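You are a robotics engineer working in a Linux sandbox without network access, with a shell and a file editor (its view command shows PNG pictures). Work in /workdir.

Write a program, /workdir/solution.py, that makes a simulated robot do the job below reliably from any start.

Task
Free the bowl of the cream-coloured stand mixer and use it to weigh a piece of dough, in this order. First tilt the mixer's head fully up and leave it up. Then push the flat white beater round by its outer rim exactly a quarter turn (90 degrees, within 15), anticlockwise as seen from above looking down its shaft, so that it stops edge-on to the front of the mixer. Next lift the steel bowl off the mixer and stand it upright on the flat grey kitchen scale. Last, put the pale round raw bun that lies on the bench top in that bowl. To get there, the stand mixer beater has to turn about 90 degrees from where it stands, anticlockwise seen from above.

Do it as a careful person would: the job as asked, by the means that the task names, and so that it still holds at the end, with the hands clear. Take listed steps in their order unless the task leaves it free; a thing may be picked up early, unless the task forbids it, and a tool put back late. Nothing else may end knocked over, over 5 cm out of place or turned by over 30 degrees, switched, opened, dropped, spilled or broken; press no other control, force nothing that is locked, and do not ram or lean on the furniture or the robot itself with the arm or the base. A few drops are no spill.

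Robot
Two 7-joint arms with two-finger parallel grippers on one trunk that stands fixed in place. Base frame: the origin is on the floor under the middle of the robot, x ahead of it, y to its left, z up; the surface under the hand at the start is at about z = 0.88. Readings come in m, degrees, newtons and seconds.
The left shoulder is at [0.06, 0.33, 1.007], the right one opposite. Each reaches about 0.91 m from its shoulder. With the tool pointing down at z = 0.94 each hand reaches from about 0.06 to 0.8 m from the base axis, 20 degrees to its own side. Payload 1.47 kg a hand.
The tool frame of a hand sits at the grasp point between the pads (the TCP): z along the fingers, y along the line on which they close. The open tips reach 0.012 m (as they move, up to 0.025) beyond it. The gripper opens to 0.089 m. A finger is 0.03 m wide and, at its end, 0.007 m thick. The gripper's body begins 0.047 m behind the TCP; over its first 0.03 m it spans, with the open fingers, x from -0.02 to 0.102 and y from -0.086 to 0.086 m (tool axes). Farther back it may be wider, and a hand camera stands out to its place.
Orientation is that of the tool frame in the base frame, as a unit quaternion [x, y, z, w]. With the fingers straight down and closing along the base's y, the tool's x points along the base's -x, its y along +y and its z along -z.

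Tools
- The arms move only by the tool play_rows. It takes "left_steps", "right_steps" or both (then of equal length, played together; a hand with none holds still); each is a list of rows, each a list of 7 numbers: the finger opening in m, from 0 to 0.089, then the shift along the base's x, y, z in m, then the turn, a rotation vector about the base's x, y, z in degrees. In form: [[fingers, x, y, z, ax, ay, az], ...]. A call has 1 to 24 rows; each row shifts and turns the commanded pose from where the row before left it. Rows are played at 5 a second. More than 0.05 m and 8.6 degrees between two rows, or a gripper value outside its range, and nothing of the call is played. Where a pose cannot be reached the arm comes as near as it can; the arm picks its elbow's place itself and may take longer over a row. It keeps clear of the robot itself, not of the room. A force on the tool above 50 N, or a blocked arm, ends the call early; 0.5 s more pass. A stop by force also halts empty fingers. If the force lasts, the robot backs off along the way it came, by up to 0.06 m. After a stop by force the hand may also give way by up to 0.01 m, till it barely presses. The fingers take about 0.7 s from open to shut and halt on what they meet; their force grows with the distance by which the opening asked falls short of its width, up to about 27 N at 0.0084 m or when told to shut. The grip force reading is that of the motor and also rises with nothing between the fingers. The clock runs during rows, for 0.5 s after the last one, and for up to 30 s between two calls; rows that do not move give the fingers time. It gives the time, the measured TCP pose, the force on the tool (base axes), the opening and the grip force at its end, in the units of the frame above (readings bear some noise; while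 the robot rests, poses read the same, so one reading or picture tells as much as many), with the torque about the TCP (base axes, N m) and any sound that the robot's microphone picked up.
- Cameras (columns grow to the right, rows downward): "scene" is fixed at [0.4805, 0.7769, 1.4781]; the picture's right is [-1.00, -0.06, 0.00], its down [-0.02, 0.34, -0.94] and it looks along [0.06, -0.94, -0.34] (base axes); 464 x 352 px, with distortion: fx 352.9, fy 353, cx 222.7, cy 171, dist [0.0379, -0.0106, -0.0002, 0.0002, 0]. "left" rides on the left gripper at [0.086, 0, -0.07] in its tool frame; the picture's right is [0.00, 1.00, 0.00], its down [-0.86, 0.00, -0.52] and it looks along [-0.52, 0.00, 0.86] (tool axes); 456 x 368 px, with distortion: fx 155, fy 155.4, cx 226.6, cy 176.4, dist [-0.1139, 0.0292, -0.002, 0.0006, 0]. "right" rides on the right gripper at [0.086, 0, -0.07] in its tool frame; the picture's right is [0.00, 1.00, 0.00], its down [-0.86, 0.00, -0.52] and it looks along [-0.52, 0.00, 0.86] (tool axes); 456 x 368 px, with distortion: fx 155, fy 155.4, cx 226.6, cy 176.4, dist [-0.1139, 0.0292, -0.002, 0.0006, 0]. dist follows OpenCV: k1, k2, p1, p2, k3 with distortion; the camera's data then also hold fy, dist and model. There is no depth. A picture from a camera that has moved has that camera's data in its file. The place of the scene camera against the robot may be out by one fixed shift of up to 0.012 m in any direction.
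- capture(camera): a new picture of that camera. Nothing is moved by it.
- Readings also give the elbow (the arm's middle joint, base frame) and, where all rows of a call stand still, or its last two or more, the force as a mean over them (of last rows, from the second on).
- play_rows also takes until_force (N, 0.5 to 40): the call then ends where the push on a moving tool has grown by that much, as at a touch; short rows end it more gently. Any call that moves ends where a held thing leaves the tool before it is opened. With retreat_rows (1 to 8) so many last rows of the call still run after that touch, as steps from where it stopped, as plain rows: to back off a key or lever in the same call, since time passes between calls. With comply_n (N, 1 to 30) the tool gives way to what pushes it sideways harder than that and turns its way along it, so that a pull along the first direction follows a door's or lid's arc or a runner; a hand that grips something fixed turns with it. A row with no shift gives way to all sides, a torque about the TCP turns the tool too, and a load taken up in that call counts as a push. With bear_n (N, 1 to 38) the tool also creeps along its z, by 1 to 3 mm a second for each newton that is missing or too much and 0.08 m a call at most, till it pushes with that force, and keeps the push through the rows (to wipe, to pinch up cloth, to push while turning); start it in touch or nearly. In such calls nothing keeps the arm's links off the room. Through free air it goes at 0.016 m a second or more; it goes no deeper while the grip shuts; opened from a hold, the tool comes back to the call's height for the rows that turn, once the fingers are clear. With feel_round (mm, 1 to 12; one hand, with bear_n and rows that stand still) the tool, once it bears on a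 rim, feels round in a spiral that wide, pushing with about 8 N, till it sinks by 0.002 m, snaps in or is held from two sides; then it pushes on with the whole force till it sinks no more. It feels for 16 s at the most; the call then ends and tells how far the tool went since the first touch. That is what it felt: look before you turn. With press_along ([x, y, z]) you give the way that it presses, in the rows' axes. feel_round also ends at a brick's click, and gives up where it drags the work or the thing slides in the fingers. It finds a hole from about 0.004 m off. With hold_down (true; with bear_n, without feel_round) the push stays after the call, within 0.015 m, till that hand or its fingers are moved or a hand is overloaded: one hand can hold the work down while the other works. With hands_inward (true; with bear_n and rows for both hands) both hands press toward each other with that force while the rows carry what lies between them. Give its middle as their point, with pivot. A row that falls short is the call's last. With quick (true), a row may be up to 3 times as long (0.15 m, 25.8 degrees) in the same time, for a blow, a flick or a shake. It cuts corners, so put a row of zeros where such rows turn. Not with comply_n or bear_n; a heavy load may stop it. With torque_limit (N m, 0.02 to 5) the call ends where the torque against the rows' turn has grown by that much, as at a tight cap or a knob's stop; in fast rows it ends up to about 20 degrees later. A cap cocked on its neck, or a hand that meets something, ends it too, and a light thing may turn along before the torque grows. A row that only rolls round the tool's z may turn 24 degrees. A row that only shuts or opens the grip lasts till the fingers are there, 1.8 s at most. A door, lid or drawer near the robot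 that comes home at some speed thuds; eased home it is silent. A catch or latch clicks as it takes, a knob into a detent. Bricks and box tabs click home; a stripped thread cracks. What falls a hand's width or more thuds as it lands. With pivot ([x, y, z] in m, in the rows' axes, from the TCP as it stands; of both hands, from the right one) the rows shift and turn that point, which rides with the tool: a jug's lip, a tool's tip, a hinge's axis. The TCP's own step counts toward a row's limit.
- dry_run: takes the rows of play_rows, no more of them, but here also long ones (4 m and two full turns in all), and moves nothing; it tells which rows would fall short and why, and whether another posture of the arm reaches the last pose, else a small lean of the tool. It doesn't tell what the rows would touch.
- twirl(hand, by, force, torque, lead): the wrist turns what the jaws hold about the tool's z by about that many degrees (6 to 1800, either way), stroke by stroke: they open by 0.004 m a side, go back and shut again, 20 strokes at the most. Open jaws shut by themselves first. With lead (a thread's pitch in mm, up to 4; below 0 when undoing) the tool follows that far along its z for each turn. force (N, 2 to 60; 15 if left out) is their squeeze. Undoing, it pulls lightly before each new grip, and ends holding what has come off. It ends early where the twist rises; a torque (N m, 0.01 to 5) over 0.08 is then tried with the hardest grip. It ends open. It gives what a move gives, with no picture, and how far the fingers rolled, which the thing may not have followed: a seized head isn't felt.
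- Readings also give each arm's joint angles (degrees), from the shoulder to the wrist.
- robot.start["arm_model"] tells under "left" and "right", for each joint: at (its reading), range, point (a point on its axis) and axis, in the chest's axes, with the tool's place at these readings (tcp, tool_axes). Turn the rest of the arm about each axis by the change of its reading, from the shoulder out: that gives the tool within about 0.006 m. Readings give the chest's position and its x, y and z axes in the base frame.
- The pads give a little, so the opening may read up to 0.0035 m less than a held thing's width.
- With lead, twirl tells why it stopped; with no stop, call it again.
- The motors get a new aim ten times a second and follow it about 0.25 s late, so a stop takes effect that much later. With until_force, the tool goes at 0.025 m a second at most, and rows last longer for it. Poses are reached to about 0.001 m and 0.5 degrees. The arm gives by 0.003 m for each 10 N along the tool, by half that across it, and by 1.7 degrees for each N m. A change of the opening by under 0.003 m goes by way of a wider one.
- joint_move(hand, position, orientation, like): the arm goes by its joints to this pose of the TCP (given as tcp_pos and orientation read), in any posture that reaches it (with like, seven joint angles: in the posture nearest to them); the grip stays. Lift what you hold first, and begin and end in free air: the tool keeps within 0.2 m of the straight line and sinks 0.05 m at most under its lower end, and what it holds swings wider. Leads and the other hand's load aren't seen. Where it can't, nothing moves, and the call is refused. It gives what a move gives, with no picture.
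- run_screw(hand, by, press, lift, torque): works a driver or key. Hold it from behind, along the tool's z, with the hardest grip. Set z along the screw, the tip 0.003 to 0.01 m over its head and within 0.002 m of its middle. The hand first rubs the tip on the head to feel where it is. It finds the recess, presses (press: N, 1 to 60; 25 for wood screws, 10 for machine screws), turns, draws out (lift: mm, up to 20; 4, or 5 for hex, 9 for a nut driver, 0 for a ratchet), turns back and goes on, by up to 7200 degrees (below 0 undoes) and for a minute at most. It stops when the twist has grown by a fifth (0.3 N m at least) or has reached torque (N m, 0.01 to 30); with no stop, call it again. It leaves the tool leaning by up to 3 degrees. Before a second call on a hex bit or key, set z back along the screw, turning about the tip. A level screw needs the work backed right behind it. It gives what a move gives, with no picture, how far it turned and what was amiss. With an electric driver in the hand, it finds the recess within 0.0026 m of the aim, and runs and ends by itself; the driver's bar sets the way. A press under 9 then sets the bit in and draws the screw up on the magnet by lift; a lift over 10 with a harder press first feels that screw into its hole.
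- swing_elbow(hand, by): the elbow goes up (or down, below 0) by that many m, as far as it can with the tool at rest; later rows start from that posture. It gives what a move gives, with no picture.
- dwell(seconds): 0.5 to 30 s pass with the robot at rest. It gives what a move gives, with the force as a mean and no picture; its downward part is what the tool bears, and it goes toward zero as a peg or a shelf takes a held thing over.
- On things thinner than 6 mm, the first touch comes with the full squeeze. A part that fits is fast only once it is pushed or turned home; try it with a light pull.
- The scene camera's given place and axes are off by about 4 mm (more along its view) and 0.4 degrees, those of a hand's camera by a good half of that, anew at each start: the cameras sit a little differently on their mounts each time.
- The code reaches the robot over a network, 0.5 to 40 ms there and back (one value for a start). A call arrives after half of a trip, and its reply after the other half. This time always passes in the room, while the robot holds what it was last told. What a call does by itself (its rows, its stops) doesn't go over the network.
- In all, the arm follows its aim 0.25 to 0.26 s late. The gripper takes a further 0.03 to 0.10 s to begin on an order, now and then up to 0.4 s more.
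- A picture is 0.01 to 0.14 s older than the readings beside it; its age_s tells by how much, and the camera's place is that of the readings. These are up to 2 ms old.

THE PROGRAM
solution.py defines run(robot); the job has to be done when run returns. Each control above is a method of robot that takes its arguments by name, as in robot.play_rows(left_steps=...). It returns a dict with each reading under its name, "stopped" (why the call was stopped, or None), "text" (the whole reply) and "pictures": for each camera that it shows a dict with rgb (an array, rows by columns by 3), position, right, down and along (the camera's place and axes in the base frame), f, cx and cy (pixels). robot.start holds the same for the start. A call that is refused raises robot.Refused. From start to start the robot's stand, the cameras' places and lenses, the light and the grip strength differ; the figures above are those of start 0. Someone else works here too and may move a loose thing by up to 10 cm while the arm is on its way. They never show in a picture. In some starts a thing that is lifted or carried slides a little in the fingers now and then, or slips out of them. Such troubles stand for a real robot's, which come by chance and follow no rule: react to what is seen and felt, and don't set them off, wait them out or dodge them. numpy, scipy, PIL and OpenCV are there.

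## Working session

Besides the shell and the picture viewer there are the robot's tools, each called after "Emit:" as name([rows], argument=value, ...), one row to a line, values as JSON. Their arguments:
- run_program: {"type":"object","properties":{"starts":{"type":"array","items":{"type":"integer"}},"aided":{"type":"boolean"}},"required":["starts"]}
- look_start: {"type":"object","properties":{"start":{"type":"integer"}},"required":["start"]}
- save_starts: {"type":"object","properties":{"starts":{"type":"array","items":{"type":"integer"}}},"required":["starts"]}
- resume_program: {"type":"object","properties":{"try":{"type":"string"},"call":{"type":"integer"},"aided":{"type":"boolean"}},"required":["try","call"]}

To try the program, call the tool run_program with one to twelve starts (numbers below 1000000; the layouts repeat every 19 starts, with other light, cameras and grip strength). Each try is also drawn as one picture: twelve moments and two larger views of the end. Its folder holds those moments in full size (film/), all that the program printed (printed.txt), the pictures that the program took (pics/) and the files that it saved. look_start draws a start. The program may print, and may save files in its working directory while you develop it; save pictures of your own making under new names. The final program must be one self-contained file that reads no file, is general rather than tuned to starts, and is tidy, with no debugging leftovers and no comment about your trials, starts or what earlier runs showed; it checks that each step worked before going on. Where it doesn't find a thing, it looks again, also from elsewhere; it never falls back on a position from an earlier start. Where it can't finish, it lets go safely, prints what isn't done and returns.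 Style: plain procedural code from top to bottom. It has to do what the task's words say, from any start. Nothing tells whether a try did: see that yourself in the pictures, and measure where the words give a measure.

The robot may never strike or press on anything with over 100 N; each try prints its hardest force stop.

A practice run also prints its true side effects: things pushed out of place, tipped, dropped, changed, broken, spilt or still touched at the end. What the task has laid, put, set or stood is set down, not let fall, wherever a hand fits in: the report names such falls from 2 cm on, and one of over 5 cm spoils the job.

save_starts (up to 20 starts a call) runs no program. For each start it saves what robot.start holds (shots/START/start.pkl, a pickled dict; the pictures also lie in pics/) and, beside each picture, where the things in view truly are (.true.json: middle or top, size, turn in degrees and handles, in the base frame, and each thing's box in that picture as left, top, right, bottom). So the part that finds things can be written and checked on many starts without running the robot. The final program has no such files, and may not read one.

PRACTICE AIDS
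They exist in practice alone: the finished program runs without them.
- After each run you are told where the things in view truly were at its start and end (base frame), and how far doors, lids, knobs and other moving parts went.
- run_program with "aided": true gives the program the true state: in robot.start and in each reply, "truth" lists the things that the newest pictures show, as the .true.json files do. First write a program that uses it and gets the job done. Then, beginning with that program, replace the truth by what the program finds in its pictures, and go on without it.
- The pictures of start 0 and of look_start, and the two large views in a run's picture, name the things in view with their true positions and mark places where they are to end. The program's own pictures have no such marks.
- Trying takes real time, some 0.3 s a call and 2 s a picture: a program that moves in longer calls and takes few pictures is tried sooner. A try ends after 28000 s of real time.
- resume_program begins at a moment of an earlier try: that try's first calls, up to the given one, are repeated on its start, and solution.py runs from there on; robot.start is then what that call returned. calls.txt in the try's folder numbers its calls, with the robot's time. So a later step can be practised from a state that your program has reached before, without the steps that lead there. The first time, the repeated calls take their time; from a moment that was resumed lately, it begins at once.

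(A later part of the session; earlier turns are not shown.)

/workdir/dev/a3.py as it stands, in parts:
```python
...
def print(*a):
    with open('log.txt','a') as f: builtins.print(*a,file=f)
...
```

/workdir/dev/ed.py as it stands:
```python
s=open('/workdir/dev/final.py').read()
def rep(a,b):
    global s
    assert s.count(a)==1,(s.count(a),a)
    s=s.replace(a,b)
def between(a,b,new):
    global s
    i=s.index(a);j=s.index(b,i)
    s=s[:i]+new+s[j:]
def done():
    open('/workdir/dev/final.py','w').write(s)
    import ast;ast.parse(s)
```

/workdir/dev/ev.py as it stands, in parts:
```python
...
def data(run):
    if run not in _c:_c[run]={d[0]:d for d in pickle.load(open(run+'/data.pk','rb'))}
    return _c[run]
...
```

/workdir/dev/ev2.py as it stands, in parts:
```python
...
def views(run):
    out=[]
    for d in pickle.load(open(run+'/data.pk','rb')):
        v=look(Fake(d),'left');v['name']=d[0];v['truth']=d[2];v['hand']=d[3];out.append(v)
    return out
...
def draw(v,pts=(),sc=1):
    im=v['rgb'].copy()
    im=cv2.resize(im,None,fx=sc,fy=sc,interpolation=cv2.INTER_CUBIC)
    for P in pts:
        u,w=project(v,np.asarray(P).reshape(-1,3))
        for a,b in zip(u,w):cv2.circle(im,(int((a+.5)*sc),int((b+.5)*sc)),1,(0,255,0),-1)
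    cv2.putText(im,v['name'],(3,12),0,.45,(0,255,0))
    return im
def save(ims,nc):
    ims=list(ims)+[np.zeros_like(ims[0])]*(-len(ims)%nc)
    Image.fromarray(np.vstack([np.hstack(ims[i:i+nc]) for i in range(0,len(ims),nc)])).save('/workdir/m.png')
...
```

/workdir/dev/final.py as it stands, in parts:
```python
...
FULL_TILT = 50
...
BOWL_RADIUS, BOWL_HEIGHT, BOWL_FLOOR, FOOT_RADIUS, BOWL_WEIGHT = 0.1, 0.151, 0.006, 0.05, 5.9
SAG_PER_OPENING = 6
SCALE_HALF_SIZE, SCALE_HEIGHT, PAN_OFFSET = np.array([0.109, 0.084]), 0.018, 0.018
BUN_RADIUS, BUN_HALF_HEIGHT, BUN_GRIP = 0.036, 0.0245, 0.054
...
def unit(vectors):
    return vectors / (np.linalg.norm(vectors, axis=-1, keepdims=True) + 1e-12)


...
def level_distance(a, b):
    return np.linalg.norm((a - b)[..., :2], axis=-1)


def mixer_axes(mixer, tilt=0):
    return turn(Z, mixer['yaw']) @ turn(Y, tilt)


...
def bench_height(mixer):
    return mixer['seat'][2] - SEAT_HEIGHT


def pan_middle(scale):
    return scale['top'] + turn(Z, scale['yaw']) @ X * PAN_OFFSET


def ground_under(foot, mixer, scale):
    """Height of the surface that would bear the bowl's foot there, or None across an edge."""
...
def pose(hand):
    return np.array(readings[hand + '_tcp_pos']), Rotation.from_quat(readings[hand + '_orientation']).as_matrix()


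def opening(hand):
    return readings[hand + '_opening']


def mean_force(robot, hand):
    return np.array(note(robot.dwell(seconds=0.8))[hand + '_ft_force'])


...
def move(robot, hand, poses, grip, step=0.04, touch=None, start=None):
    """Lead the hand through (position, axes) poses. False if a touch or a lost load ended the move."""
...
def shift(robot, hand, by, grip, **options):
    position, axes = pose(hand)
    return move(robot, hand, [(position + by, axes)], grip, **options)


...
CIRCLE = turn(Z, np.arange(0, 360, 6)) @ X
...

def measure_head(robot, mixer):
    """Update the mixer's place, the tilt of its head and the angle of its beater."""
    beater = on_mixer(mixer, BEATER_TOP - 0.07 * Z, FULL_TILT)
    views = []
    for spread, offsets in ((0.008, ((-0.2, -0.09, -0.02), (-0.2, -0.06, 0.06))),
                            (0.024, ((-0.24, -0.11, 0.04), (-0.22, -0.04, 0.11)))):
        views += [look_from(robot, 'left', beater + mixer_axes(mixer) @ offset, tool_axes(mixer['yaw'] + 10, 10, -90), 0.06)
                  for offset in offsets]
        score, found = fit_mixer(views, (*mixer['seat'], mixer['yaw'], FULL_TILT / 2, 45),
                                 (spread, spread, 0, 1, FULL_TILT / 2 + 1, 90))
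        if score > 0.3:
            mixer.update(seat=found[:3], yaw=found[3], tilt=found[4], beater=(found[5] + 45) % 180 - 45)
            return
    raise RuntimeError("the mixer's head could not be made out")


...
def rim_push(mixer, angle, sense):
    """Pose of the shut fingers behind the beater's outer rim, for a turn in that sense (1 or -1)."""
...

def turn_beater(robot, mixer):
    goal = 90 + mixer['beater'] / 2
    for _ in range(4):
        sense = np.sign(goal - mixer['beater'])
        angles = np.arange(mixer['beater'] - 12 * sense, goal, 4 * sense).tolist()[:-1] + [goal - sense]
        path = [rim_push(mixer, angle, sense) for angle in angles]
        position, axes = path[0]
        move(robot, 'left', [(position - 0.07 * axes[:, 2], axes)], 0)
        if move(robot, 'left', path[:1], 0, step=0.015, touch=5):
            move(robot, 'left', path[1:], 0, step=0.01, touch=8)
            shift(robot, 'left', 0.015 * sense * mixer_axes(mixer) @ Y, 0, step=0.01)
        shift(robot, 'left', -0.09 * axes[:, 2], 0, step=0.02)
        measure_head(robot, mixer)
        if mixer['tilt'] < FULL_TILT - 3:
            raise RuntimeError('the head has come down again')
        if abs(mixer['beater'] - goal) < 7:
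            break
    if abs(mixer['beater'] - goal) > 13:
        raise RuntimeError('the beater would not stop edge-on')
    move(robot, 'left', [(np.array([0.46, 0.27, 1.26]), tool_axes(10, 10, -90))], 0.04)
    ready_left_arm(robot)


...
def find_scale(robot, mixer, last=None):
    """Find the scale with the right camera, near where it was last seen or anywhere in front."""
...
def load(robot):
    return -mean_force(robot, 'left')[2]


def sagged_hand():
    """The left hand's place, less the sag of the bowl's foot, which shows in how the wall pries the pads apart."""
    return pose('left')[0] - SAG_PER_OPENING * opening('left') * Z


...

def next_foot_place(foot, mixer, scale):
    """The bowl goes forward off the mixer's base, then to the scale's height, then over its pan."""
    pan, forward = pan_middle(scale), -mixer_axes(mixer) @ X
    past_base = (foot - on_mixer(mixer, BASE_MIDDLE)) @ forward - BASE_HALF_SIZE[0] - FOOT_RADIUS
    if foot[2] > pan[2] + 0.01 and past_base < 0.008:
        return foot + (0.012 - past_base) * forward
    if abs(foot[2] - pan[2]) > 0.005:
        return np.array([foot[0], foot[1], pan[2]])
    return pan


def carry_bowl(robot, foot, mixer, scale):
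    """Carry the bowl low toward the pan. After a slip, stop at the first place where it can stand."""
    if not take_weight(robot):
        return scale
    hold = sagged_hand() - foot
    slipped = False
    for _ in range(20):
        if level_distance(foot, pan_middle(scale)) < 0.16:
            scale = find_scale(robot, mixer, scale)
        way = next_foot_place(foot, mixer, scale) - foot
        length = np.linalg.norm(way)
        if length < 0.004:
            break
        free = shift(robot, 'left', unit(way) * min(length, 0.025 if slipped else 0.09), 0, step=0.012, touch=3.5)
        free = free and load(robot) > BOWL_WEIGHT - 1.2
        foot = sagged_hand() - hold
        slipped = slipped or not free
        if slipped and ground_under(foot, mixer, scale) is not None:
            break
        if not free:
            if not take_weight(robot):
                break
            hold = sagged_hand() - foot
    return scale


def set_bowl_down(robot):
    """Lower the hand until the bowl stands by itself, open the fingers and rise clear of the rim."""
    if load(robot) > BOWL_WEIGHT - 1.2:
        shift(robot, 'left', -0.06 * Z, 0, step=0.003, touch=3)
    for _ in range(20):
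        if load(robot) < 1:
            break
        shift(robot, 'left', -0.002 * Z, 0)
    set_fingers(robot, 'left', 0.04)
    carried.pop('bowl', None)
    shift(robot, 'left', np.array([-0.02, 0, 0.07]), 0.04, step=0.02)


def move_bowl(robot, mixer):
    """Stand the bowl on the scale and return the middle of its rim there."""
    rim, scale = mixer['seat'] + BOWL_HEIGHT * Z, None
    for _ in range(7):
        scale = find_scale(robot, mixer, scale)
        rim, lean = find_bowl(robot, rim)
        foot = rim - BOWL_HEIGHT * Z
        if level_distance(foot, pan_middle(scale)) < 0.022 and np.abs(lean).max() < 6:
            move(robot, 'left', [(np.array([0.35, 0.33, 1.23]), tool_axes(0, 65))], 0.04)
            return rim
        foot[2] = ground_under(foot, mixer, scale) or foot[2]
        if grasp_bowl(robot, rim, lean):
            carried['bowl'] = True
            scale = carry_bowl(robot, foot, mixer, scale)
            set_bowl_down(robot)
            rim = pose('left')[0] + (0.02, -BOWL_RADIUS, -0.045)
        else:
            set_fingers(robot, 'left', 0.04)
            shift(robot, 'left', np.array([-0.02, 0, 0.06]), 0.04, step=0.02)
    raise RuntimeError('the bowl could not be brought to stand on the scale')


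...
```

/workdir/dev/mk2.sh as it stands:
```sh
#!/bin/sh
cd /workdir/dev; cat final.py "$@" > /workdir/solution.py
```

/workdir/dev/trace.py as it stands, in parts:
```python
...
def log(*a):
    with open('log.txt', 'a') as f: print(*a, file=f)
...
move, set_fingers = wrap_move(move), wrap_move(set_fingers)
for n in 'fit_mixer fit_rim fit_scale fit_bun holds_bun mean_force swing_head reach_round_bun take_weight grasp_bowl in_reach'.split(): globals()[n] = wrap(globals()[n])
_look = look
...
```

```bash
cd /workdir; cat > dev/slips.py <<'EOF'
import pickle,glob,numpy as np
for r in sorted(glob.glob('runs/01[23]_*')):
    d={x[0]:x for x in pickle.load(open(r+'/data.pk','rb'))}
    out=[]
    for n in ('w3','w4','s3','w5','s5','u0'):
        if n in d:
            t=[t for t in d[n][2] if t['name']=='mixer bowl' and 'centre' in t]
            if t: out.append((n,t[0]['centre'],t[0]['tilt']))
    print(r[5:],out[-4:])
EOF
python dev/slips.py
```

```text
012_start1 [('s3', [0.65, 0.125, 1.016], 5), ('w5', [0.508, -0.004, 0.993], 5), ('s5', [0.512, -0.007, 0.973], 0), ('u0', [0.512, -0.007, 0.973], 0)]
012_start8 [('s3', [0.596, 0.178, 1.01], 8), ('w5', [0.454, 0.049, 0.987], 8), ('s5', [0.462, 0.043, 0.973], 0), ('u0', [0.462, 0.043, 0.973], 0)]
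013_start0 [('s3', [0.603, 0.123, 1.039], 1), ('w5', [0.463, -0.006, 1.017], 1), ('s5', [0.462, -0.008, 0.973], 0), ('u0', [0.462, -0.008, 0.973], 0)]
013_start10 [('s3', [0.653, 0.123, 1.04], 1), ('w5', [0.513, -0.008, 1.017], 1), ('s5', [0.512, -0.008, 0.973], 0), ('u0', [0.512, -0.008, 0.973], 0)]
013_start11 [('s3', [0.597, 0.179, 1.025], 8), ('w5', [0.455, 0.048, 1.003], 8), ('s5', [0.463, 0.042, 0.973], 0), ('u0', [0.463, 0.042, 0.973], 0)]
013_start12 [('s3', [0.601, 0.123, 1.037], 3), ('w5', [0.46, -0.005, 1.013], 3), ('s5', [0.463, -0.008, 0.973], 0), ('u0', [0.463, -0.008, 0.973], 0)]
013_start13 [('s3', [0.654, 0.123, 1.039], 1), ('w5', [0.512, -0.007, 1.016], 1), ('s5', [0.513, -0.008, 0.973], 0), ('u0', [0.513, -0.008, 0.973], 0)]
013_start2 [('s3', [0.603, 0.18, 1.009], 8), ('w5', [0.461, 0.049, 0.985], 9), ('s5', [0.471, 0.042, 0.973], 0), ('u0', [0.471, 0.042, 0.973], 0)]
013_start3 [('s3', [0.603, 0.122, 1.038], 1), ('w5', [0.462, -0.008, 1.016], 1), ('s5', [0.463, -0.009, 0.973], 0), ('u0', [0.463, -0.009, 0.973], 0)]
013_start4 [('s3', [0.654, 0.123, 1.039], 1), ('w5', [0.512, -0.006, 1.017], 1), ('s5', [0.513, -0.007, 0.973], 0), ('u0', [0.513, -0.007, 0.973], 0)]
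013_start5 [('s3', [0.605, 0.172, 1.034], 1), ('w5', [0.463, 0.042, 1.012], 1), ('s5', [0.464, 0.042, 0.973], 0), ('u0', [0.464, 0.042, 0.973], 0)]
013_start6 [('s3', [0.603, 0.123, 1.038], 1), ('w5', [0.461, -0.007, 1.016], 1), ('s5', [0.463, -0.008, 0.973], 0), ('u0', [0.463, -0.008, 0.973], 0)]
013_start7 [('s3', [0.644, 0.13, 1.014], 8), ('w5', [0.503, -0.001, 0.992], 7), ('s5', [0.501, 0.001, 0.973], 0), ('u0', [0.501, 0.001, 0.973], 0)]
013_start9 [('w3', [0.75, 0.122, 0.996], 0), ('w4', [0.753, 0.122, 1.04], 0), ('s3', [0.582, 0.157, 0.959], 25), ('w5', [0.556, 0.107, 0.966], 62)]
```

```bash
cd /workdir/dev; python - <<'EOF'
from ed import *
between('def sagged_hand(','def next_foot_place(','''def bears_bowl(robot):
    return abs(load(robot) - BOWL_WEIGHT) < 1.6 and 0.003 < opening('left') < 0.016


def take_weight(robot):
    """Rise until the bowl's foot is clear. It sags in a weak grip, which shows in the fingers' opening."""
    height, wall = pose('left')[0][2], opening('left')
    for _ in range(7):
        sag = SAG_PER_OPENING * np.clip(opening('left') - wall, 0, 0.004)
        if pose('left')[0][2] - height - sag > FOOT_CLEARANCE or not shift(robot, 'left', 0.005 * Z, 0, step=0.003):
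            break
    return bears_bowl(robot)


''')
between('def carry_bowl(','def set_bowl_down(','''def way_to_bare_bench(foot, mixer, scale):
    ways = (length * way for length in np.arange(0.01, 0.3, 0.01) for way in CIRCLE[::5])
    return next(way for way in ways if ground_under(foot + way, mixer, scale) == bench_height(mixer))


def carry_bowl(robot, foot, mixer, scale):
    """Carry the lifted bowl low toward the pan. If it slips or touches, stop where it can stand."""
    hold = pose('left')[0] - foot
    for _ in range(12):
        if level_distance(foot, pan_middle(scale)) < 0.16:
            scale = find_scale(robot, mixer, scale)
        way = next_foot_place(foot, mixer, scale) - foot
        length = np.linalg.norm(way)
        if length < 0.004:
            break
        free = shift(robot, 'left', unit(way) * min(length, 0.09), 0, step=0.012, touch=3.5) and bears_bowl(robot)
        foot = pose('left')[0] - hold
        if not free:
            set_fingers(robot, 'left', 0)
            if ground_under(foot, mixer, scale) is None and opening('left') > 0.003:
                take_weight(robot)
                shift(robot, 'left', way_to_bare_bench(foot, mixer, scale), 0, step=0.012, touch=8)
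            break
    return scale


''')
rep("""    if load(robot) > BOWL_WEIGHT - 1.2:
        shift(robot, 'left', -0.06 * Z, 0, step=0.003, touch=3)
""","""    if bears_bowl(robot):
        shift(robot, 'left', -0.09 * Z, 0, step=0.004, touch=3)
""")
rep("""            scale = carry_bowl(robot, foot, mixer, scale)
            set_bowl_down(robot)
            rim = pose('left')[0] + (0.02, -BOWL_RADIUS, -0.045)
""","""            if take_weight(robot):
                scale = carry_bowl(robot, foot, mixer, scale)
            rim = pose('left')[0] - BOWL_RADIUS * Y
            rim[2] = (ground_under(rim, mixer, scale) or bench_height(mixer)) + BOWL_HEIGHT
            set_bowl_down(robot)
""")
rep("SAG_PER_OPENING = 6\n","FOOT_CLEARANCE, SAG_PER_OPENING = 0.011, 6\n")
rep("robot.dwell(seconds=0.8)","robot.dwell(seconds=0.6)")
done()
EOF
sed -i "s/swing_head reach_round_bun take_weight/swing_head reach_round_bun take_weight way_to_bare_bench/" trace.py; sh mk2.sh trace.py
cat > lg.sh <<'EOF'
#!/bin/sh
# lg.sh run from_pattern [to_pattern]
grep -n "" /workdir/runs/$1/log.txt | sed -n "/$2/,/${3:-ZZZZ}/p" | grep -v "look [0-9]\|find_scale move\|find_bowl move\|in_reach" | sed -E 's/\[-?[0-9]+, -?[0-9]+, -?[0-9]+, -?[0-9]+, -?[0-9]+, -?[0-9]+, -?[0-9]+\]//; s/the force on the tool changed by as much//; s/ +/ /g; s/stopped in //' | cut -c1-190
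EOF
chmod +x lg.sh
```

```text
(no output)
```

Emit:
run_program(starts=[11,9,7,8], aided=true)

```text
start 11: the program ran to its end; ended at 269 s after 192 calls; force stops 0; side effects: none; picture: runs/021_start11/film.png
truly, at the start (base frame, m): stand mixer head middle [0.831, 0.19, 1.166], turned to -0.0 degrees (shut 0.0, open 50.0); stand mixer beater middle [0.75, 0.19, 1.011], turned to 0.0 degrees (shut 0.0, open 180.0); mixer bowl middle [0.75, 0.172, 0.996], turned -90.0 degrees; kitchen scale pan top [0.458, 0.06, 0.898], turned -90.0 degrees; raw bun middle [0.45, -0.15, 0.904]; microwave power dial middle [0.695, 0.442, 1.074], turned to 180.0 degrees (shut 0.0, open 180.0); kitchen scale middle [0.44, 0.06, 0.889], turned -90.0 degrees
truly, at the end (base frame, m): stand mixer head middle [0.916, 0.19, 1.242], turned to 49.8 degrees (shut 0.0, open 50.0); stand mixer beater middle [0.746, 0.19, 1.204], turned to 93.4 degrees (shut 0.0, open 180.0); mixer bowl middle [0.456, 0.038, 0.973], turned -91.0 degrees; raw bun middle [0.455, 0.054, 0.928]; microwave power dial middle [0.695, 0.442, 1.074], turned to 180.0 degrees (shut 0.0, open 180.0); kitchen scale tare button middle [0.354, 0.005, 0.899], slid to -0.0 (shut 0.0, open 0.002); microwave timer dial middle [0.695, 0.442, 0.977], turned to 0.0 degrees (shut 0.0, open 300.0); kitchen scale middle [0.44, 0.06, 0.889], turned -90.0 degrees; tea towel middle [0.511, 0.56, 0.881], its own corners [[0.327, 0.699, 0.881], [0.325, 0.436, 0.881], [0.687, 0.427, 0.881], [0.69, 0.69, 0.881]], 100% lying open
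truly, parts that move: stand mixer head turns from 0 (shut) to 50 (open) degrees: -0 at the start, -0 to 50 on the way, 49.8 at the end; stand mixer beater turns from 0 (shut) to 180 (open) degrees: 0 at the start, 0 to 93.4 on the way, 93.4 at the end; microwave power dial turns from 0 (shut) to 180 (open) degrees: 180 at the start, 180 to 180 on the way, 180 at the end; microwave timer dial turns from 0 (shut) to 300 (open) degrees: 0 at the start, 0 to 0 on the way, 0 at the end; kitchen scale tare button slides from 0 (shut) to 2 (open) mm: -0 at the start, -0 to -0 on the way, -0 at the end; stand mixer speed dial turns from 0 (shut) to 120 (open) degrees: 0 at the start, 0 to 0 on the way, 0 at the end; microwave door turns from 0 (shut) to 100 (open) degrees: 0 at the start, 0 to 0 on the way, 0 at the end; top steel cabinet drawer slides from 0 (shut) to 475 (open) mm: 0 at the start, 0 to 0 on the way, 0 at the end
Done: the head is up, the beater is edge-on, and the bun lies in the bowl on the scale.

start 9: the program ran to its end; ended at 206 s after 133 calls; force stops 0; side effects: none; picture: runs/021_start9/film.png
truly, at the start (base frame, m): stand mixer head middle [0.831, 0.14, 1.166], turned to -0.0 degrees (shut 0.0, open 50.0); stand mixer beater middle [0.75, 0.14, 1.011], turned to 0.0 degrees (shut 0.0, open 180.0); mixer bowl middle [0.75, 0.122, 0.996], turned -90.0 degrees; kitchen scale pan top [0.458, 0.01, 0.898], turned -90.0 degrees; raw bun middle [0.45, -0.2, 0.904]; microwave power dial middle [0.695, 0.392, 1.074], turned to 180.0 degrees (shut 0.0, open 180.0); tea towel middle [0.511, 0.51, 0.881], its own corners [[0.327, 0.649, 0.881], [0.325, 0.386, 0.881], [0.687, 0.377, 0.881], [0.69, 0.64, 0.881]], 100%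 lying open; kitchen scale tare button middle [0.354, -0.045, 0.899], slid to -0.0 (shut 0.0, open 0.002); kitchen cleaner bottle trigger middle [0.366, 0.758, 1.105], turned to -0.0 degrees (shut 0.0, open 20.0)
truly, at the end (base frame, m): stand mixer head middle [0.916, 0.14, 1.242], turned to 49.9 degrees (shut 0.0, open 50.0); stand mixer beater middle [0.746, 0.14, 1.204], turned to 84.1 degrees (shut 0.0, open 180.0); mixer bowl middle [0.466, -0.009, 0.973], turned -82.0 degrees; raw bun middle [0.465, 0.006, 0.928]; microwave power dial middle [0.695, 0.392, 1.074], turned to 180.0 degrees (shut 0.0, open 180.0); kitchen scale tare button middle [0.354, -0.045, 0.899], slid to -0.0 (shut 0.0, open 0.002); tea towel middle [0.511, 0.51, 0.881], its own corners [[0.327, 0.649, 0.881], [0.325, 0.386, 0.881], [0.687, 0.377, 0.881], [0.69, 0.64, 0.881]], 100% lying open; microwave timer dial middle [0.695, 0.392, 0.977], turned to 0.0 degrees (shut 0.0, open 300.0); kitchen scale middle [0.44, 0.01, 0.889], turned -90.0 degrees
truly, parts that move: stand mixer head turns from 0 (shut) to 50 (open) degrees: -0 at the start, -0 to 50 on the way, 49.9 at the end; stand mixer beater turns from 0 (shut) to 180 (open) degrees: 0 at the start, 0 to 84.1 on the way, 84.1 at the end; microwave power dial turns from 0 (shut) to 180 (open) degrees: 180 at the start, 180 to 180 on the way, 180 at the end; kitchen scale tare button slides from 0 (shut) to 2 (open) mm: -0 at the start, -0 to -0 on the way, -0 at the end; kitchen cleaner bottle trigger turns from 0 (shut) to 20 (open) degrees: -0 at the start, -0 to -0 on the way, -0 at the end; microwave timer dial turns from 0 (shut) to 300 (open) degrees: 0 at the start, 0 to 0 on the way, 0 at the end; stand mixer speed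 dial turns from 0 (shut) to 120 (open) degrees: 0 at the start, 0 to 0 on the way, 0 at the end; microwave door turns from 0 (shut) to 100 (open) degrees: 0 at the start, 0 to 0 on the way, 0 at the end
Done: the head is up, the beater is edge-on, and the bun lies in the bowl on the scale.

start 7: the program ran to its end; ended at 234 s after 152 calls; force stops 0; side effects: none; picture: runs/021_start7/film.png
truly, at the start (base frame, m): stand mixer head middle [0.881, 0.14, 1.166], turned to -0.0 degrees (shut 0.0, open 50.0); stand mixer beater middle [0.8, 0.14, 1.011], turned to 0.0 degrees (shut 0.0, open 180.0); mixer bowl middle [0.8, 0.122, 0.996], turned -90.0 degrees; kitchen scale pan top [0.508, 0.01, 0.898], turned -90.0 degrees; raw bun middle [0.5, -0.2, 0.904]; kitchen scale tare button middle [0.404, -0.045, 0.899], slid to -0.0 (shut 0.0, open 0.002)
truly, at the end (base frame, m): stand mixer head middle [0.966, 0.14, 1.242], turned to 49.9 degrees (shut 0.0, open 50.0); stand mixer beater middle [0.796, 0.14, 1.204], turned to 91.2 degrees (shut 0.0, open 180.0); mixer bowl middle [0.518, -0.016, 0.973], turned -88.0 degrees; raw bun middle [0.523, 0.003, 0.928]; kitchen scale tare button middle [0.404, -0.045, 0.899], slid to -0.0 (shut 0.0, open 0.002); microwave power dial middle [0.745, 0.392, 1.074], turned to 180.0 degrees (shut 0.0, open 180.0); tea towel middle [0.561, 0.51, 0.881], its own corners [[0.377, 0.649, 0.881], [0.375, 0.386, 0.881], [0.737, 0.377, 0.881], [0.74, 0.64, 0.881]], 100% lying open
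truly, parts that move: stand mixer head turns from 0 (shut) to 50 (open) degrees: -0 at the start, -0 to 50 on the way, 49.9 at the end; stand mixer beater turns from 0 (shut) to 180 (open) degrees: 0 at the start, 0 to 91.2 on the way, 91.2 at the end; kitchen scale tare button slides from 0 (shut) to 2 (open) mm: -0 at the start, -0 to -0 on the way, -0 at the end; microwave power dial turns from 0 (shut) to 180 (open) degrees: 180 at the start, 180 to 180 on the way, 180 at the end; microwave timer dial turns from 0 (shut) to 300 (open) degrees: 0 at the start, 0 to 0 on the way, 0 at the end; stand mixer speed dial turns from 0 (shut) to 120 (open) degrees: 0 at the start, 0 to 0 on the way, 0 at the end; microwave door turns from 0 (shut) to 100 (open) degrees: 0 at the start, 0 to 0 on the way, 0 at the end; top steel cabinet drawer slides from 0 (shut) to 475 (open) mm: 0 at the start, 0 to 0 on the way, 0 at the end
Done: the head is up, the beater is edge-on, and the bun lies in the bowl on the scale.

start 8: the program ran to its end; ended at 214 s after 141 calls; force stops 0; side effects: none; picture: runs/021_start8/film.png
truly, at the start (base frame, m): stand mixer head middle [0.831, 0.19, 1.166], turned to -0.0 degrees (shut 0.0, open 50.0); stand mixer beater middle [0.75, 0.19, 1.011], turned to 0.0 degrees (shut 0.0, open 180.0); mixer bowl middle [0.75, 0.172, 0.996], turned -90.0 degrees; kitchen scale pan top [0.458, 0.06, 0.898], turned -90.0 degrees; raw bun middle [0.45, -0.15, 0.904]; microwave power dial middle [0.695, 0.442, 1.074], turned to 180.0 degrees (shut 0.0, open 180.0); kitchen scale middle [0.44, 0.06, 0.889], turned -90.0 degrees
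truly, at the end (base frame, m): stand mixer head middle [0.916, 0.19, 1.242], turned to 49.9 degrees (shut 0.0, open 50.0); stand mixer beater middle [0.746, 0.19, 1.204], turned to 89.7 degrees (shut 0.0, open 180.0); mixer bowl middle [0.456, 0.046, 0.973], turned -89.0 degrees; raw bun middle [0.458, 0.057, 0.928]; microwave power dial middle [0.695, 0.442, 1.074], turned to 180.0 degrees (shut 0.0, open 180.0); kitchen scale tare button middle [0.354, 0.005, 0.899], slid to -0.0 (shut 0.0, open 0.002); microwave timer dial middle [0.695, 0.442, 0.977], turned to 0.0 degrees (shut 0.0, open 300.0); kitchen scale middle [0.44, 0.06, 0.889], turned -90.0 degrees; tea towel middle [0.511, 0.56, 0.881], its own corners [[0.327, 0.699, 0.881], [0.325, 0.436, 0.881], [0.687, 0.427, 0.881], [0.69, 0.69, 0.881]], 100% lying open
truly, parts that move: stand mixer head turns from 0 (shut) to 50 (open) degrees: -0 at the start, -0 to 50 on the way, 49.9 at the end; stand mixer beater turns from 0 (shut) to 180 (open) degrees: 0 at the start, 0 to 89.7 on the way, 89.7 at the end; microwave power dial turns from 0 (shut) to 180 (open) degrees: 180 at the start, 180 to 180 on the way, 180 at the end; microwave timer dial turns from 0 (shut) to 300 (open) degrees: 0 at the start, 0 to 0 on the way, 0 at the end; kitchen scale tare button slides from 0 (shut) to 2 (open) mm: -0 at the start, -0 to -0 on the way, -0 at the end; stand mixer speed dial turns from 0 (shut) to 120 (open) degrees: 0 at the start, 0 to 0 on the way, 0 at the end; microwave door turns from 0 (shut) to 100 (open) degrees: 0 at the start, 0 to 0 on the way, 0 at the end; top steel cabinet drawer slides from 0 (shut) to 475 (open) mm: 0 at the start, 0 to 0 on the way, 0 at the end
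Done: the head is up, the beater is edge-on, and the bun lies in the bowl on the scale.
```

```bash
cd /workdir; dev/lg.sh 021_start11 'grasp_bowl move' find_bun | sed 's/\[0.45, -0.15, 0.904\]//' | grep -v "set_bowl_down mean\|fit_scale"; echo; dev/lg.sh 021_start7 'grasp_bowl move' find_bun | grep "STOP\|fit_rim\|take_weight 0"; dev/lg.sh 021_start9 'measure_head' find_bowl | head -14
```

```text
81: grasp_bowl move l t 107.9 [0.734 0.286 1.104] F [0.0, 1.2, 0.0] op 0.0403 0.1 | 49.9 93.4 [[0.75, 0.172, 0.996], 0, -90.0] 
82: grasp_bowl move l t 111.1 [0.75 0.284 1.044] F [-0.1, -0.2, -0.9] op 0.0403 0.1 | 49.9 93.4 [[0.75, 0.172, 0.996], 0, -90.0] 
83: grasp_bowl set_fingers l t 112.8 [0.75 0.285 1.044] F [-1.0, 0.4, 0.0] op 0.007 20.2 | 49.9 93.4 [[0.754, 0.17, 0.996], 0, -88.0] 
84:* move_bowl grasp_bowl 0.0s True
85: take_weight move l t 113.9 [0.751 0.285 1.047] F [-0.2, 0.5, -4.7] op 0.007 20.3 | 49.9 93.4 [[0.754, 0.172, 0.996], 1, -88.0] 
86: take_weight move l t 115.0 [0.751 0.286 1.055] F [-0.4, 0.7, -5.0] op 0.0083 20.2 | 49.9 93.4 [[0.751, 0.174, 0.997], 5, -90.0] 
87: take_weight move l t 116.1 [0.751 0.288 1.059] F [0.3, 0.6, -5.2] op 0.0091 20.2 | 49.9 93.4 [[0.749, 0.178, 0.997], 6, -91.0] 
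88: take_weight move l t 117.3 [0.751 0.285 1.064] F [-1.5, -0.5, -6.6] op 0.0096 19.7 | 49.9 93.4 [[0.748, 0.177, 1.0], 8, -92.0] 
89: take_weight move l t 118.4 [0.751 0.285 1.068] F [-0.4, 0.8, -6.9] op 0.0096 20.1 | 49.9 93.4 [[0.747, 0.176, 1.005], 8, -92.0] 
90: take_weight move l t 119.5 [0.751 0.286 1.074] F [0.5, 0.7, -4.6] op 0.0096 20.1 | 49.9 93.4 [[0.748, 0.177, 1.01], 8, -92.0] 
91:* bears_bowl mean_force 0.0s [-0.3 -0.3 -6.3]
92:* move_bowl take_weight 0.0s True
93: carry_bowl move l t 122.8 [0.718 0.285 1.075] F [0.5, 0.8, -0.1] op 0.019 0.4 STOP row 4 (left hand): | 49.9 93.4 [[0.713, 0.184, 0.998], 9, -95.0] 
94: carry_bowl set_fingers l t 124.9 [0.716 0.286 1.074] F [0.0, 1.0, -0.9] op 0.0096 20.0 | 49.9 93.4 [[0.714, 0.18, 0.998], 9, -93.0] 
95:* bears_bowl mean_force 0.0s [ 0.8 -0.9 -0.9]
97: set_bowl_down set_fingers l t 129.6 [0.717 0.286 1.075] F [-0.3, 2.5, 1.8] op 0.0405 0.9 | 49.9 93.4 [[0.716, 0.189, 0.996], 0, -93.0] 
98: set_bowl_down move l t 131.1 [0.696 0.284 1.145] F [0.4, 0.0, -0.2] op 0.0404 0.1 | 49.9 93.4 [[0.716, 0.188, 0.996], 0, -92.0] 
106:* find_bowl fit_rim 1.2s (0.68, array([ 0.7155, 0.2054, 1.0688, -0.625 , 0.3125]))
107: grasp_bowl move l t 138.2 [0.701 0.301 1.102] F [0.0, 0.7, 0.0] op 0.0404 0.0 | 49.9 93.4 [[0.716, 0.188, 0.996], 0, -92.0] 
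108: grasp_bowl move l t 141.3 [0.714 0.301 1.043] F [0.2, -0.3, 0.1] op 0.0404 0.1 | 49.9 93.4 [[0.716, 0.188, 0.996], 0, -92.0] 
109: grasp_bowl set_fingers l t 143.1 [0.714 0.302 1.043] F [-0.9, 1.9, 1.0] op 0.0069 19.9 | 49.9 93.4 [[0.716, 0.187, 0.996], 0, -91.0] 
110:* move_bowl grasp_bowl 0.0s True
111: take_weight move l t 144.2 [0.714 0.301 1.046] F [0.7, 0.4, -4.9] op 0.0069 19.8 | 49.8 93.4 [[0.717, 0.188, 0.996], 1, -91.0] 
112: take_weight move l t 145.5 [0.714 0.301 1.053] F [0.1, -0.6, -4.8] op 0.0079 19.8 | 49.8 93.4 [[0.713, 0.19, 0.997], 4, -93.0] 
113: take_weight move l t 146.6 [0.714 0.301 1.058] F [0.2, -0.2, -3.9] op 0.0084 19.6 | 49.8 93.4 [[0.712, 0.191, 0.997], 6, -94.0] 
114: take_weight move l t 147.7 [0.714 0.301 1.062] F [-0.7, -0.4, -4.1] op 0.0094 20.0 | 49.8 93.4 [[0.71, 0.193, 0.998], 8, -95.0] 
115: take_weight move l t 148.8 [0.714 0.301 1.067] F [-0.5, -0.2, -5.9] op 0.0097 19.8 | 49.8 93.4 [[0.708, 0.195, 1.0], 10, -96.0] 
116: take_weight move l t 149.9 [0.714 0.301 1.073] F [0.1, 0.1, -5.6] op 0.0097 20.0 | 49.8 93.4 [[0.708, 0.194, 1.007], 10, -96.0] 
117:* bears_bowl mean_force 0.0s [-0.8 -0.6 -6.2]
118:* move_bowl take_weight 0.0s True
119: carry_bowl move l t 155.4 [0.625 0.302 1.073] F [0.4, -0.8, -6.6] op 0.0099 20.1 | 49.8 93.4 [[0.619, 0.195, 1.006], 10, -96.0] 
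120:* bears_bowl mean_force 0.0s [-0.2 -0.1 -6.6]
121: carry_bowl move l t 159.2 [0.576 0.303 1.073] F [-1.2, -1.0, -6.0] op 0.0097 19.8 | 49.8 93.4 [[0.569, 0.196, 1.006], 10, -96.0] 
122:* bears_bowl mean_force 0.0s [ 0. 0.3 -5.4]
123: carry_bowl move l t 161.9 [0.576 0.302 1.051] F [0.5, -0.7, -5.2] op 0.0101 20.5 | 49.8 93.4 [[0.569, 0.196, 0.984], 10, -96.0] 
124:* bears_bowl mean_force 0.0s [-0.2 -0.4 -5.8]
125: carry_bowl move l t 167.3 [0.518 0.232 1.05 ] F [-1.4, 0.1, -6.1] op 0.0097 20.3 | 49.8 93.4 [[0.512, 0.125, 0.983], 10, -96.0] 
126:* bears_bowl mean_force 0.0s [-0.6 -1. -6. ]
130: carry_bowl move l t 173.9 [0.462 0.163 1.051] F [0.6, 0.3, -4.7] op 0.0097 19.6 | 49.8 93.4 [[0.456, 0.057, 0.985], 10, -96.0] 
131:* bears_bowl mean_force 0.0s [ 0.3 0.6 -5.2]
135: carry_bowl move l t 177.7 [0.453 0.156 1.051] F [-0.4, -0.6, -6.8] op 0.0097 20.5 | 49.8 93.4 [[0.447, 0.05, 0.984], 10, -96.0] 
136:* bears_bowl mean_force 0.0s [ 0.6 -0.2 -5.8]
140: carry_bowl move l t 181.0 [0.454 0.152 1.05 ] F [-0.5, 1.1, -6.3] op 0.0097 19.9 | 49.8 93.4 [[0.448, 0.046, 0.984], 10, -96.0] 
141:* bears_bowl mean_force 0.0s [-0.2 -0.6 -5.8]
145:* bears_bowl mean_force 0.0s [ 0.4 -0.2 -6.4]
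146: set_bowl_down move l t 185.9 [0.454 0.152 1.042] F [0.3, 0.5, -5.2] op 0.0097 19.8 STOP row 4 (left hand): | 49.8 93.4 [[0.448, 0.046, 0.975], 9, -96.0] 
148: set_bowl_down move l t 187.9 [0.454 0.153 1.041] F [-0.6, 1.1, -1.5] op 0.0097 20.1 | 49.8 93.4 [[0.448, 0.045, 0.975], 9, -96.0] 
150: set_bowl_down move l t 190.0 [0.454 0.152 1.039] F [0.2, 1.9, -2.9] op 0.0092 20.2 | 49.8 93.4 [[0.449, 0.044, 0.975], 8, -95.0] 
152: set_bowl_down move l t 192.0 [0.454 0.152 1.037] F [-0.9, 0.7, -2.4] op 0.0092 20.2 | 49.8 93.4 [[0.449, 0.043, 0.975], 7, -95.0] 
154: set_bowl_down move l t 194.1 [0.454 0.153 1.035] F [-1.4, 1.0, -2.2] op 0.0085 20.3 | 49.8 93.4 [[0.45, 0.043, 0.975], 6, -95.0] 
156: set_bowl_down move l t 196.1 [0.454 0.152 1.033] F [-0.3, -0.1, -2.0] op 0.0085 19.3 | 49.8 93.4 [[0.451, 0.041, 0.975], 5, -94.0] 
158: set_bowl_down move l t 198.1 [0.454 0.152 1.031] F [0.8, 1.2, -2.2] op 0.0085 20.2 | 49.8 93.4 [[0.452, 0.041, 0.974], 4, -94.0] 
160: set_bowl_down move l t 200.1 [0.454 0.152 1.029] F [-0.3, 0.4, -2.3] op 0.0081 20.2 | 49.8 93.4 [[0.453, 0.04, 0.974], 4, -93.0] 
162: set_bowl_down move l t 202.2 [0.454 0.152 1.026] F [-0.9, 0.8, -3.3] op 0.0076 19.8 | 49.8 93.4 [[0.454, 0.039, 0.974], 2, -93.0] 
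164: set_bowl_down move l t 204.2 [0.454 0.153 1.024] F [-0.7, 0.8, -2.6] op 0.0073 19.2 | 49.8 93.4 [[0.455, 0.039, 0.974], 2, -92.0] 
166: set_bowl_down move l t 206.2 [0.454 0.152 1.023] F [-0.6, 0.1, -2.4] op 0.0073 19.3 | 49.8 93.4 [[0.456, 0.038, 0.973], 1, -92.0] 
168: set_bowl_down move l t 208.3 [0.454 0.152 1.021] F [-0.9, 0.0, -1.7] op 0.0068 20.0 | 49.8 93.4 [[0.457, 0.037, 0.973], 0, -92.0] 
170: set_bowl_down move l t 210.3 [0.454 0.152 1.021] F [-0.4, 1.1, 0.9] op 0.0068 19.9 | 49.8 93.4 [[0.457, 0.038, 0.973], 0, -92.0] 
172: set_bowl_down set_fingers l t 214.1 [0.454 0.153 1.021] F [-0.3, -0.5, -0.4] op 0.0395 0.0 | 49.8 93.4 [[0.456, 0.039, 0.973], 0, -91.0] 
173: set_bowl_down move l t 215.6 [0.434 0.152 1.088] F [-0.1, 0.3, 0.0] op 0.0395 0.0 | 49.8 93.4 [[0.456, 0.039, 0.973], 0, -91.0] 
181:* find_bowl fit_rim 1.5s (0.67, array([ 0.4572, 0.0548, 1.0449, 0. , -0.625 ]))
182: move_bowl move l t 223.0 [0.351 0.331 1.23 ] F [0.0, -0.4, 0.2] op 0.0395 0.0 | 49.8 93.4 [[0.456, 0.039, 0.973], 0, -91.0] 
183: find_bun move r t 224.1 [ 0.435 -0.24 1.158] F [0.4, 0.0, -0.2] op 0.0889 0.0 | 49.8 93.4 [[0.456, 0.039, 0.973], 0, -91.0] 

81:* move_bowl take_weight 0.0s True
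82: carry_bowl move l t 115.7 [0.774 0.232 1.066] F [0.6, 1.0, -1.2] op 0.0152 0.2 STOP row 4 (left hand): | 49.9 91.2 [[0.771, 0.126, 0.997], 6, -92.0] [0.5, -0.2, 0.904]
95:* find_bowl fit_rim 1.5s (0.66, array([ 0.7731, 0.1433, 1.071 , -0.3125, 0. ]))
104:* move_bowl take_weight 0.0s True
127: set_bowl_down move l t 173.0 [0.51 0.099 1.023] F [-1.4, 0.2, -3.1] op 0.0067 28.3 STOP row 6 (left hand): | 49.9 91.2 [[0.514, -0.015, 0.973], 0, -88.0] [0.5, -0.2, 0.904]
140:* find_bowl fit_rim 1.4s (0.6, array([ 0.5158, -0.0009, 1.0468, 0.625 , 0.625 ]))
51: measure_head move l t 62.8 [0.592 0.146 1.164] F [-0.6, 1.3, -0.6] op 0.0597 0.1 | 50.0 0.0 [[0.75, 0.122, 0.996], 0, -90.0] [0.45, -0.2, 0.904]
53: measure_head move l t 64.2 [0.593 0.177 1.246] F [-0.7, 1.2, 0.1] op 0.0597 0.1 | 50.0 0.0 [[0.75, 0.122, 0.996], 0, -90.0] [0.45, -0.2, 0.904]
55:* measure_head fit_mixer 3.8s (0.82, array([ 0.7493, 0.144 , 0.9205, 0. , 50.0391, 0. ]))
56: turn_beater move l t 69.3 [0.649 0.2 1.151] F [0.3, 0.5, 0.5] op 0.0002 23.0 | 50.0 0.0 [[0.75, 0.122, 0.996], 0, -90.0] [0.45, -0.2, 0.904]
57: turn_beater move l t 72.8 [0.716 0.203 1.152] F [0.5, -0.4, -1.2] op 0.0002 22.9 | 50.0 0.0 [[0.75, 0.122, 0.996], 0, -90.0] [0.45, -0.2, 0.904]
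58: turn_beater move l t 79.1 [0.679 0.164 1.222] F [0.0, -0.3, 0.4] op 0.0002 22.7 | 50.0 84.1 [[0.75, 0.122, 0.996], 0, -90.0] [0.45, -0.2, 0.904]
59: turn_beater move l t 80.2 [0.679 0.179 1.222] F [-0.9, 0.5, 0.9] op 0.0002 22.5 | 50.0 84.1 [[0.75, 0.122, 0.996], 0, -90.0] [0.45, -0.2, 0.904]
60: turn_beater move l t 82.0 [0.59 0.173 1.222] F [0.6, -0.1, -0.8] op 0.0002 22.7 | 50.0 84.1 [[0.75, 0.122, 0.996], 0, -90.0] [0.45, -0.2, 0.904]
61: measure_head move l t 83.1 [0.588 0.15 1.165] F [0.0, 0.1, 0.9] op 0.0598 0.1 | 50.0 84.1 [[0.75, 0.122, 0.996], 0, -90.0] [0.45, -0.2, 0.904]
63: measure_head move l t 84.5 [0.588 0.181 1.244] F [-0.8, 0.7, -0.1] op 0.0598 0.0 | 50.0 84.1 [[0.75, 0.122, 0.996], 0, -90.0] [0.45, -0.2, 0.904]
65:* measure_head fit_mixer 3.5s (0.71, array([ 0.7495, 0.1438, 0.9205, -0.125 , 50. , 84.0625]))
66: turn_beater move l t 89.6 [0.462 0.269 1.261] F [0.2, 0.0, -0.7] op 0.0403 0.1 | 50.0 84.1 [[0.75, 0.122, 0.996], 0, -90.0] [0.45, -0.2, 0.904]
69:* find_scale fit_scale 1.5s (0.59, array([ 0.4419, 0.0084, 0.8985, -0.75 ]))
```

```bash
cd /workdir/dev; python - <<'EOF'
from ed import *
rep("""        if load(robot) < 1:
            break
""","""        if load(robot) < (1 if opening('left') < 0.008 else -4):
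            break
""")
between("def turn_beater(","        measure_head(robot, mixer)\n        if mixer['tilt'] < FULL_TILT - 3","""def turn_beater(robot, mixer):
    goal, bias = 90 + mixer['beater'] / 2, 0
    for _ in range(4):
        sense = np.sign(goal - mixer['beater'])
        angles = np.arange(mixer['beater'] - 12 * sense, goal, 4 * sense).tolist()[:-1] + [goal - sense]
        path = [rim_push(mixer, angle + bias, sense) for angle in angles]
        position, axes = path[0]
        move(robot, 'left', [(position - 0.07 * axes[:, 2], axes)], 0)
        pushed = move(robot, 'left', path[:1], 0, step=0.015, touch=5)
        if pushed:
            pushed = move(robot, 'left', path[1:], 0, step=0.01, touch=8)
            shift(robot, 'left', 0.015 * sense * mixer_axes(mixer) @ Y, 0, step=0.01)
        shift(robot, 'left', -0.09 * axes[:, 2], 0, step=0.02)
""")
rep("""        if abs(mixer['beater'] - goal) < 7:
            break
""","""        if abs(mixer['beater'] - goal) < 7:
            break
        if pushed and abs(mixer['beater'] - goal) < 20:
            bias += goal - mixer['beater']
""")
done()
EOF
cat > inj.py <<'EOF'

# ======== fault injection (development only)
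INJ = __INJ__
class Inj:
    def __init__(s, r): s.r = r; s.done = set(); s.Refused = r.Refused; s.start = r.start
    def __getattr__(s, n): return getattr(s.r, n)
    def play_rows(s, **k):
        hand = 'left' if 'left_steps' in k else 'right'
        rows = k[hand + '_steps']
        for n, (h, cond, width, count) in enumerate(INJ):
            if n in s.done or h != hand or ('bowl' if h == 'left' else 'bun') not in carried: continue
            p = pose(hand)[0].copy()
            for i, r in enumerate(rows):
                p += r[1:4]
                if eval(cond):
                    s.done.add(n); log('  INJECT', n, p)
                    k2 = dict(k); k2[hand + '_steps'] = rows[:i + 1]; s.r.play_rows(**k2)
                    rep = s.r.play_rows(**{hand + '_steps': [[width, 0, 0, 0, 0, 0, 0]] * count})
                    rep['stopped'] = 'the held thing left the tool (injected)'
                    return rep
        return s.r.play_rows(**k)
def raise_head(robot):
    return {'seat': np.array(SEAT), 'yaw': 0.0, 'tilt': 50, 'beater': 90}
def turn_beater(robot, mixer): pass
def ready_left_arm(robot): pass
_run2 = run
def run(robot): _run2(Inj(robot))
EOF
cat > mki.sh <<'EOF'
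#!/bin/sh
# mki.sh "inj list" "seat" [extra file]
cd /workdir/dev; cat final.py trace.py > /workdir/solution.py; python - "$1" "$2" >> /workdir/solution.py <<'PY'
import sys
print('SEAT =',sys.argv[2]); print(open('inj.py').read().replace('__INJ__',sys.argv[1]))
PY
[ -n "$3" ] && cat $3 >> /workdir/solution.py; true
EOF
chmod +x mki.sh; grep -n joint_move ../runs/021_start9/calls.txt ../runs/021_start8/calls.txt; ./mki.sh "[('left','p[0]<0.635',0.024,4),('right','p[2]>1.0',0.07,3)]" "[0.7495,0.1438,0.9205]"
```

```text
../runs/021_start9/calls.txt:1:1 1.4 s joint_move
../runs/021_start9/calls.txt:64:64 92.8 s joint_move
../runs/021_start8/calls.txt:1:1 6.3 s joint_move
../runs/021_start8/calls.txt:64:64 97.2 s joint_move
```

Emit:
resume_program(try="runs/021_start9", call=64, aided=true)

```text
start 9: the program ran to its end; ended at 174 s after 50 calls; force stops 0; side effects: mixer bowl tipped; picture: runs/022_start9/film.png
truly, at the start (base frame, m): stand mixer head middle [0.831, 0.14, 1.166], turned to -0.0 degrees (shut 0.0, open 50.0); stand mixer beater middle [0.75, 0.14, 1.011], turned to 0.0 degrees (shut 0.0, open 180.0); mixer bowl middle [0.75, 0.122, 0.996], turned -90.0 degrees; kitchen scale pan top [0.458, 0.01, 0.898], turned -90.0 degrees; raw bun middle [0.45, -0.2, 0.904]; microwave power dial middle [0.695, 0.392, 1.074], turned to 180.0 degrees (shut 0.0, open 180.0); tea towel middle [0.511, 0.51, 0.881], its own corners [[0.327, 0.649, 0.881], [0.325, 0.386, 0.881], [0.687, 0.377, 0.881], [0.69, 0.64, 0.881]], 100% lying open; kitchen scale tare button middle [0.354, -0.045, 0.899], slid to -0.0 (shut 0.0, open 0.002); kitchen cleaner bottle trigger middle [0.366, 0.758, 1.105], turned to -0.0 degrees (shut 0.0, open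 20.0)
truly, at the end (base frame, m): stand mixer head middle [0.916, 0.14, 1.242], turned to 49.9 degrees (shut 0.0, open 50.0); stand mixer beater middle [0.746, 0.14, 1.204], turned to 84.1 degrees (shut 0.0, open 180.0); mixer bowl middle [0.581, 0.135, 0.951], turned -91.0 degrees; kitchen scale pan top [0.458, 0.01, 0.898], turned -90.0 degrees; raw bun middle [0.45, -0.2, 0.904]; mixer bowl top [0.615, 0.185, 0.912], turned -91.0 degrees; kitchen scale tare button middle [0.354, -0.045, 0.899], slid to -0.0 (shut 0.0, open 0.002); kitchen scale middle [0.44, 0.01, 0.889], turned -90.0 degrees; microwave power dial middle [0.695, 0.392, 1.074], turned to 180.0 degrees (shut 0.0, open 180.0); small baking tray middle [0.695, -0.18, 0.893], turned -92.0 degrees
truly, parts that move: stand mixer head turns from 0 (shut) to 50 (open) degrees: -0 at the start, -0 to 50 on the way, 49.9 at the end; stand mixer beater turns from 0 (shut) to 180 (open) degrees: 0 at the start, 0 to 84.1 on the way, 84.1 at the end; microwave power dial turns from 0 (shut) to 180 (open) degrees: 180 at the start, 180 to 180 on the way, 180 at the end; kitchen scale tare button slides from 0 (shut) to 2 (open) mm: -0 at the start, -0 to -0 on the way, -0 at the end; kitchen cleaner bottle trigger turns from 0 (shut) to 20 (open) degrees: -0 at the start, -0 to -0 on the way, -0 at the end; microwave timer dial turns from 0 (shut) to 300 (open) degrees: 0 at the start, 0 to 0 on the way, 0 at the end; microwave door turns from 0 (shut) to 100 (open) degrees: 0 at the start, 0 to 0 on the way, 0 at the end; top steel cabinet drawer slides from 0 (shut) to 475 (open) mm: 0 at the start, 0 to 0 on the way, 0 at the end
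Stopped: the bowl was not found. Not done: stand the bowl on the scale; put the bun in the bowl.
```

```bash
cd /workdir; dev/lg.sh 022_start9 'carry_bowl move' let_go | sed 's/\[0.45, -0.2, 0.904\]//' | grep -v "fit_scale"; cd dev; python - <<'EOF'
from ev2 import *
vs=views('/workdir/runs/022_start9');print([v['name'] for v in vs])
ims=[draw(v) for v in vs[-4:]]
save(ims,4)
EOF
```

```text
18: carry_bowl move l t 114.7 [0.669 0.235 1.06 ] F [0.3, 0.6, -5.8] op 0.0065 27.5 | 49.9 84.1 [[0.672, 0.122, 1.006], 2, -84.0] 
19:* bears_bowl mean_force 0.0s [ 0.5 -0.1 -5.3]
20: INJECT 0 [0.6238 0.2347 1.0602]
21: carry_bowl move l t 119.9 [0.624 0.232 1.062] F [-2.2, -1.3, 0.4] op 0.0254 2.8 STOP the held thing left the tool (injected) | 49.9 84.1 [[0.599, 0.134, 0.975], 21, -92.0] [0.45, -0.2, 0
22: carry_bowl set_fingers l t 121.8 [0.625 0.235 1.06 ] F [-1.2, 2.3, 2.7] op 0.0025 25.2 | 49.9 84.1 [[0.65, 0.123, 0.99], 8, -56.0] 
23:* bears_bowl mean_force 0.0s [-0.9 1.5 2.1]
24:* set_bowl_down mean_force 0.0s [-1.4 2.2 3. ]
25: set_bowl_down set_fingers l t 125.8 [0.624 0.234 1.059] F [-1.5, -0.1, -2.0] op 0.0405 1.8 | 49.9 84.1 [[0.593, 0.153, 0.969], 27, -83.0] 
26: set_bowl_down move l t 127.4 [0.603 0.235 1.131] F [-0.1, -0.1, -0.3] op 0.0399 0.0 | 49.9 84.1 [[0.589, 0.181, 0.964], 34, -89.0] 
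34:* find_bowl fit_rim 1.1s (0.25, array([ 0.5862, 0.1473, 1.0256, 7.8125, -24.6875]))
37:* find_bowl fit_rim 7.8s (0.71, array([ 0.5543, 0.1101, 1.0137, 35. , -27.8125]))
38: grasp_bowl move l t 142.7 [0.552 0.2 1.112] F [-0.7, -0.4, -0.5] op 0.0399 0.1 | 49.9 84.1 [[0.581, 0.135, 0.951], 44, -91.0] 
39: grasp_bowl move l t 144.2 [0.555 0.2 1.099] F [-0.2, 0.2, 0.4] op 0.0399 0.0 STOP row 2 (left hand): | 49.9 84.1 [[0.581, 0.135, 0.951], 44, -91.0] 
40:* move_bowl grasp_bowl 0.0s False
41: move_bowl set_fingers l t 145.6 [0.555 0.2 1.099] F [-0.5, -0.1, 0.2] op 0.0399 0.2 | 49.9 84.1 [[0.581, 0.136, 0.951], 44, -91.0] 
42: move_bowl move l t 147.1 [0.534 0.201 1.159] F [0.3, 0.6, 0.0] op 0.0399 0.0 | 49.9 84.1 [[0.581, 0.135, 0.951], 44, -91.0] 
50:* find_bowl fit_rim 0.8s (0.42, array([ 0.5655, 0.1357, 0.9924, 1.5625, -30.9375]))
53:* find_bowl fit_rim 7.8s (0.44, array([ 0.5661, 0.1376, 0.9896, -1.25 , -22.8125]))
56:* find_bowl fit_rim 3.0s (0.49, array([ 0.588 , -0.0608, 0.9977, 2.1875, 5. ]))
57: let_go set_fingers l t 166.2 [0.405 0.189 1.206] F [-0.3, -0.3, -0.8] op 0.062 0.0 | 49.9 84.1 [[0.581, 0.135, 0.951], 44, -91.0] 
['00_find_scale', '01_find_bowl', '02_find_bowl', '03_find_scale', '04_find_bowl', '05_find_bowl', '06_find_bowl', '07_find_scale', '08_find_bowl', '09_find_bowl', '10_find_bowl', '11_find_bowl']
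```

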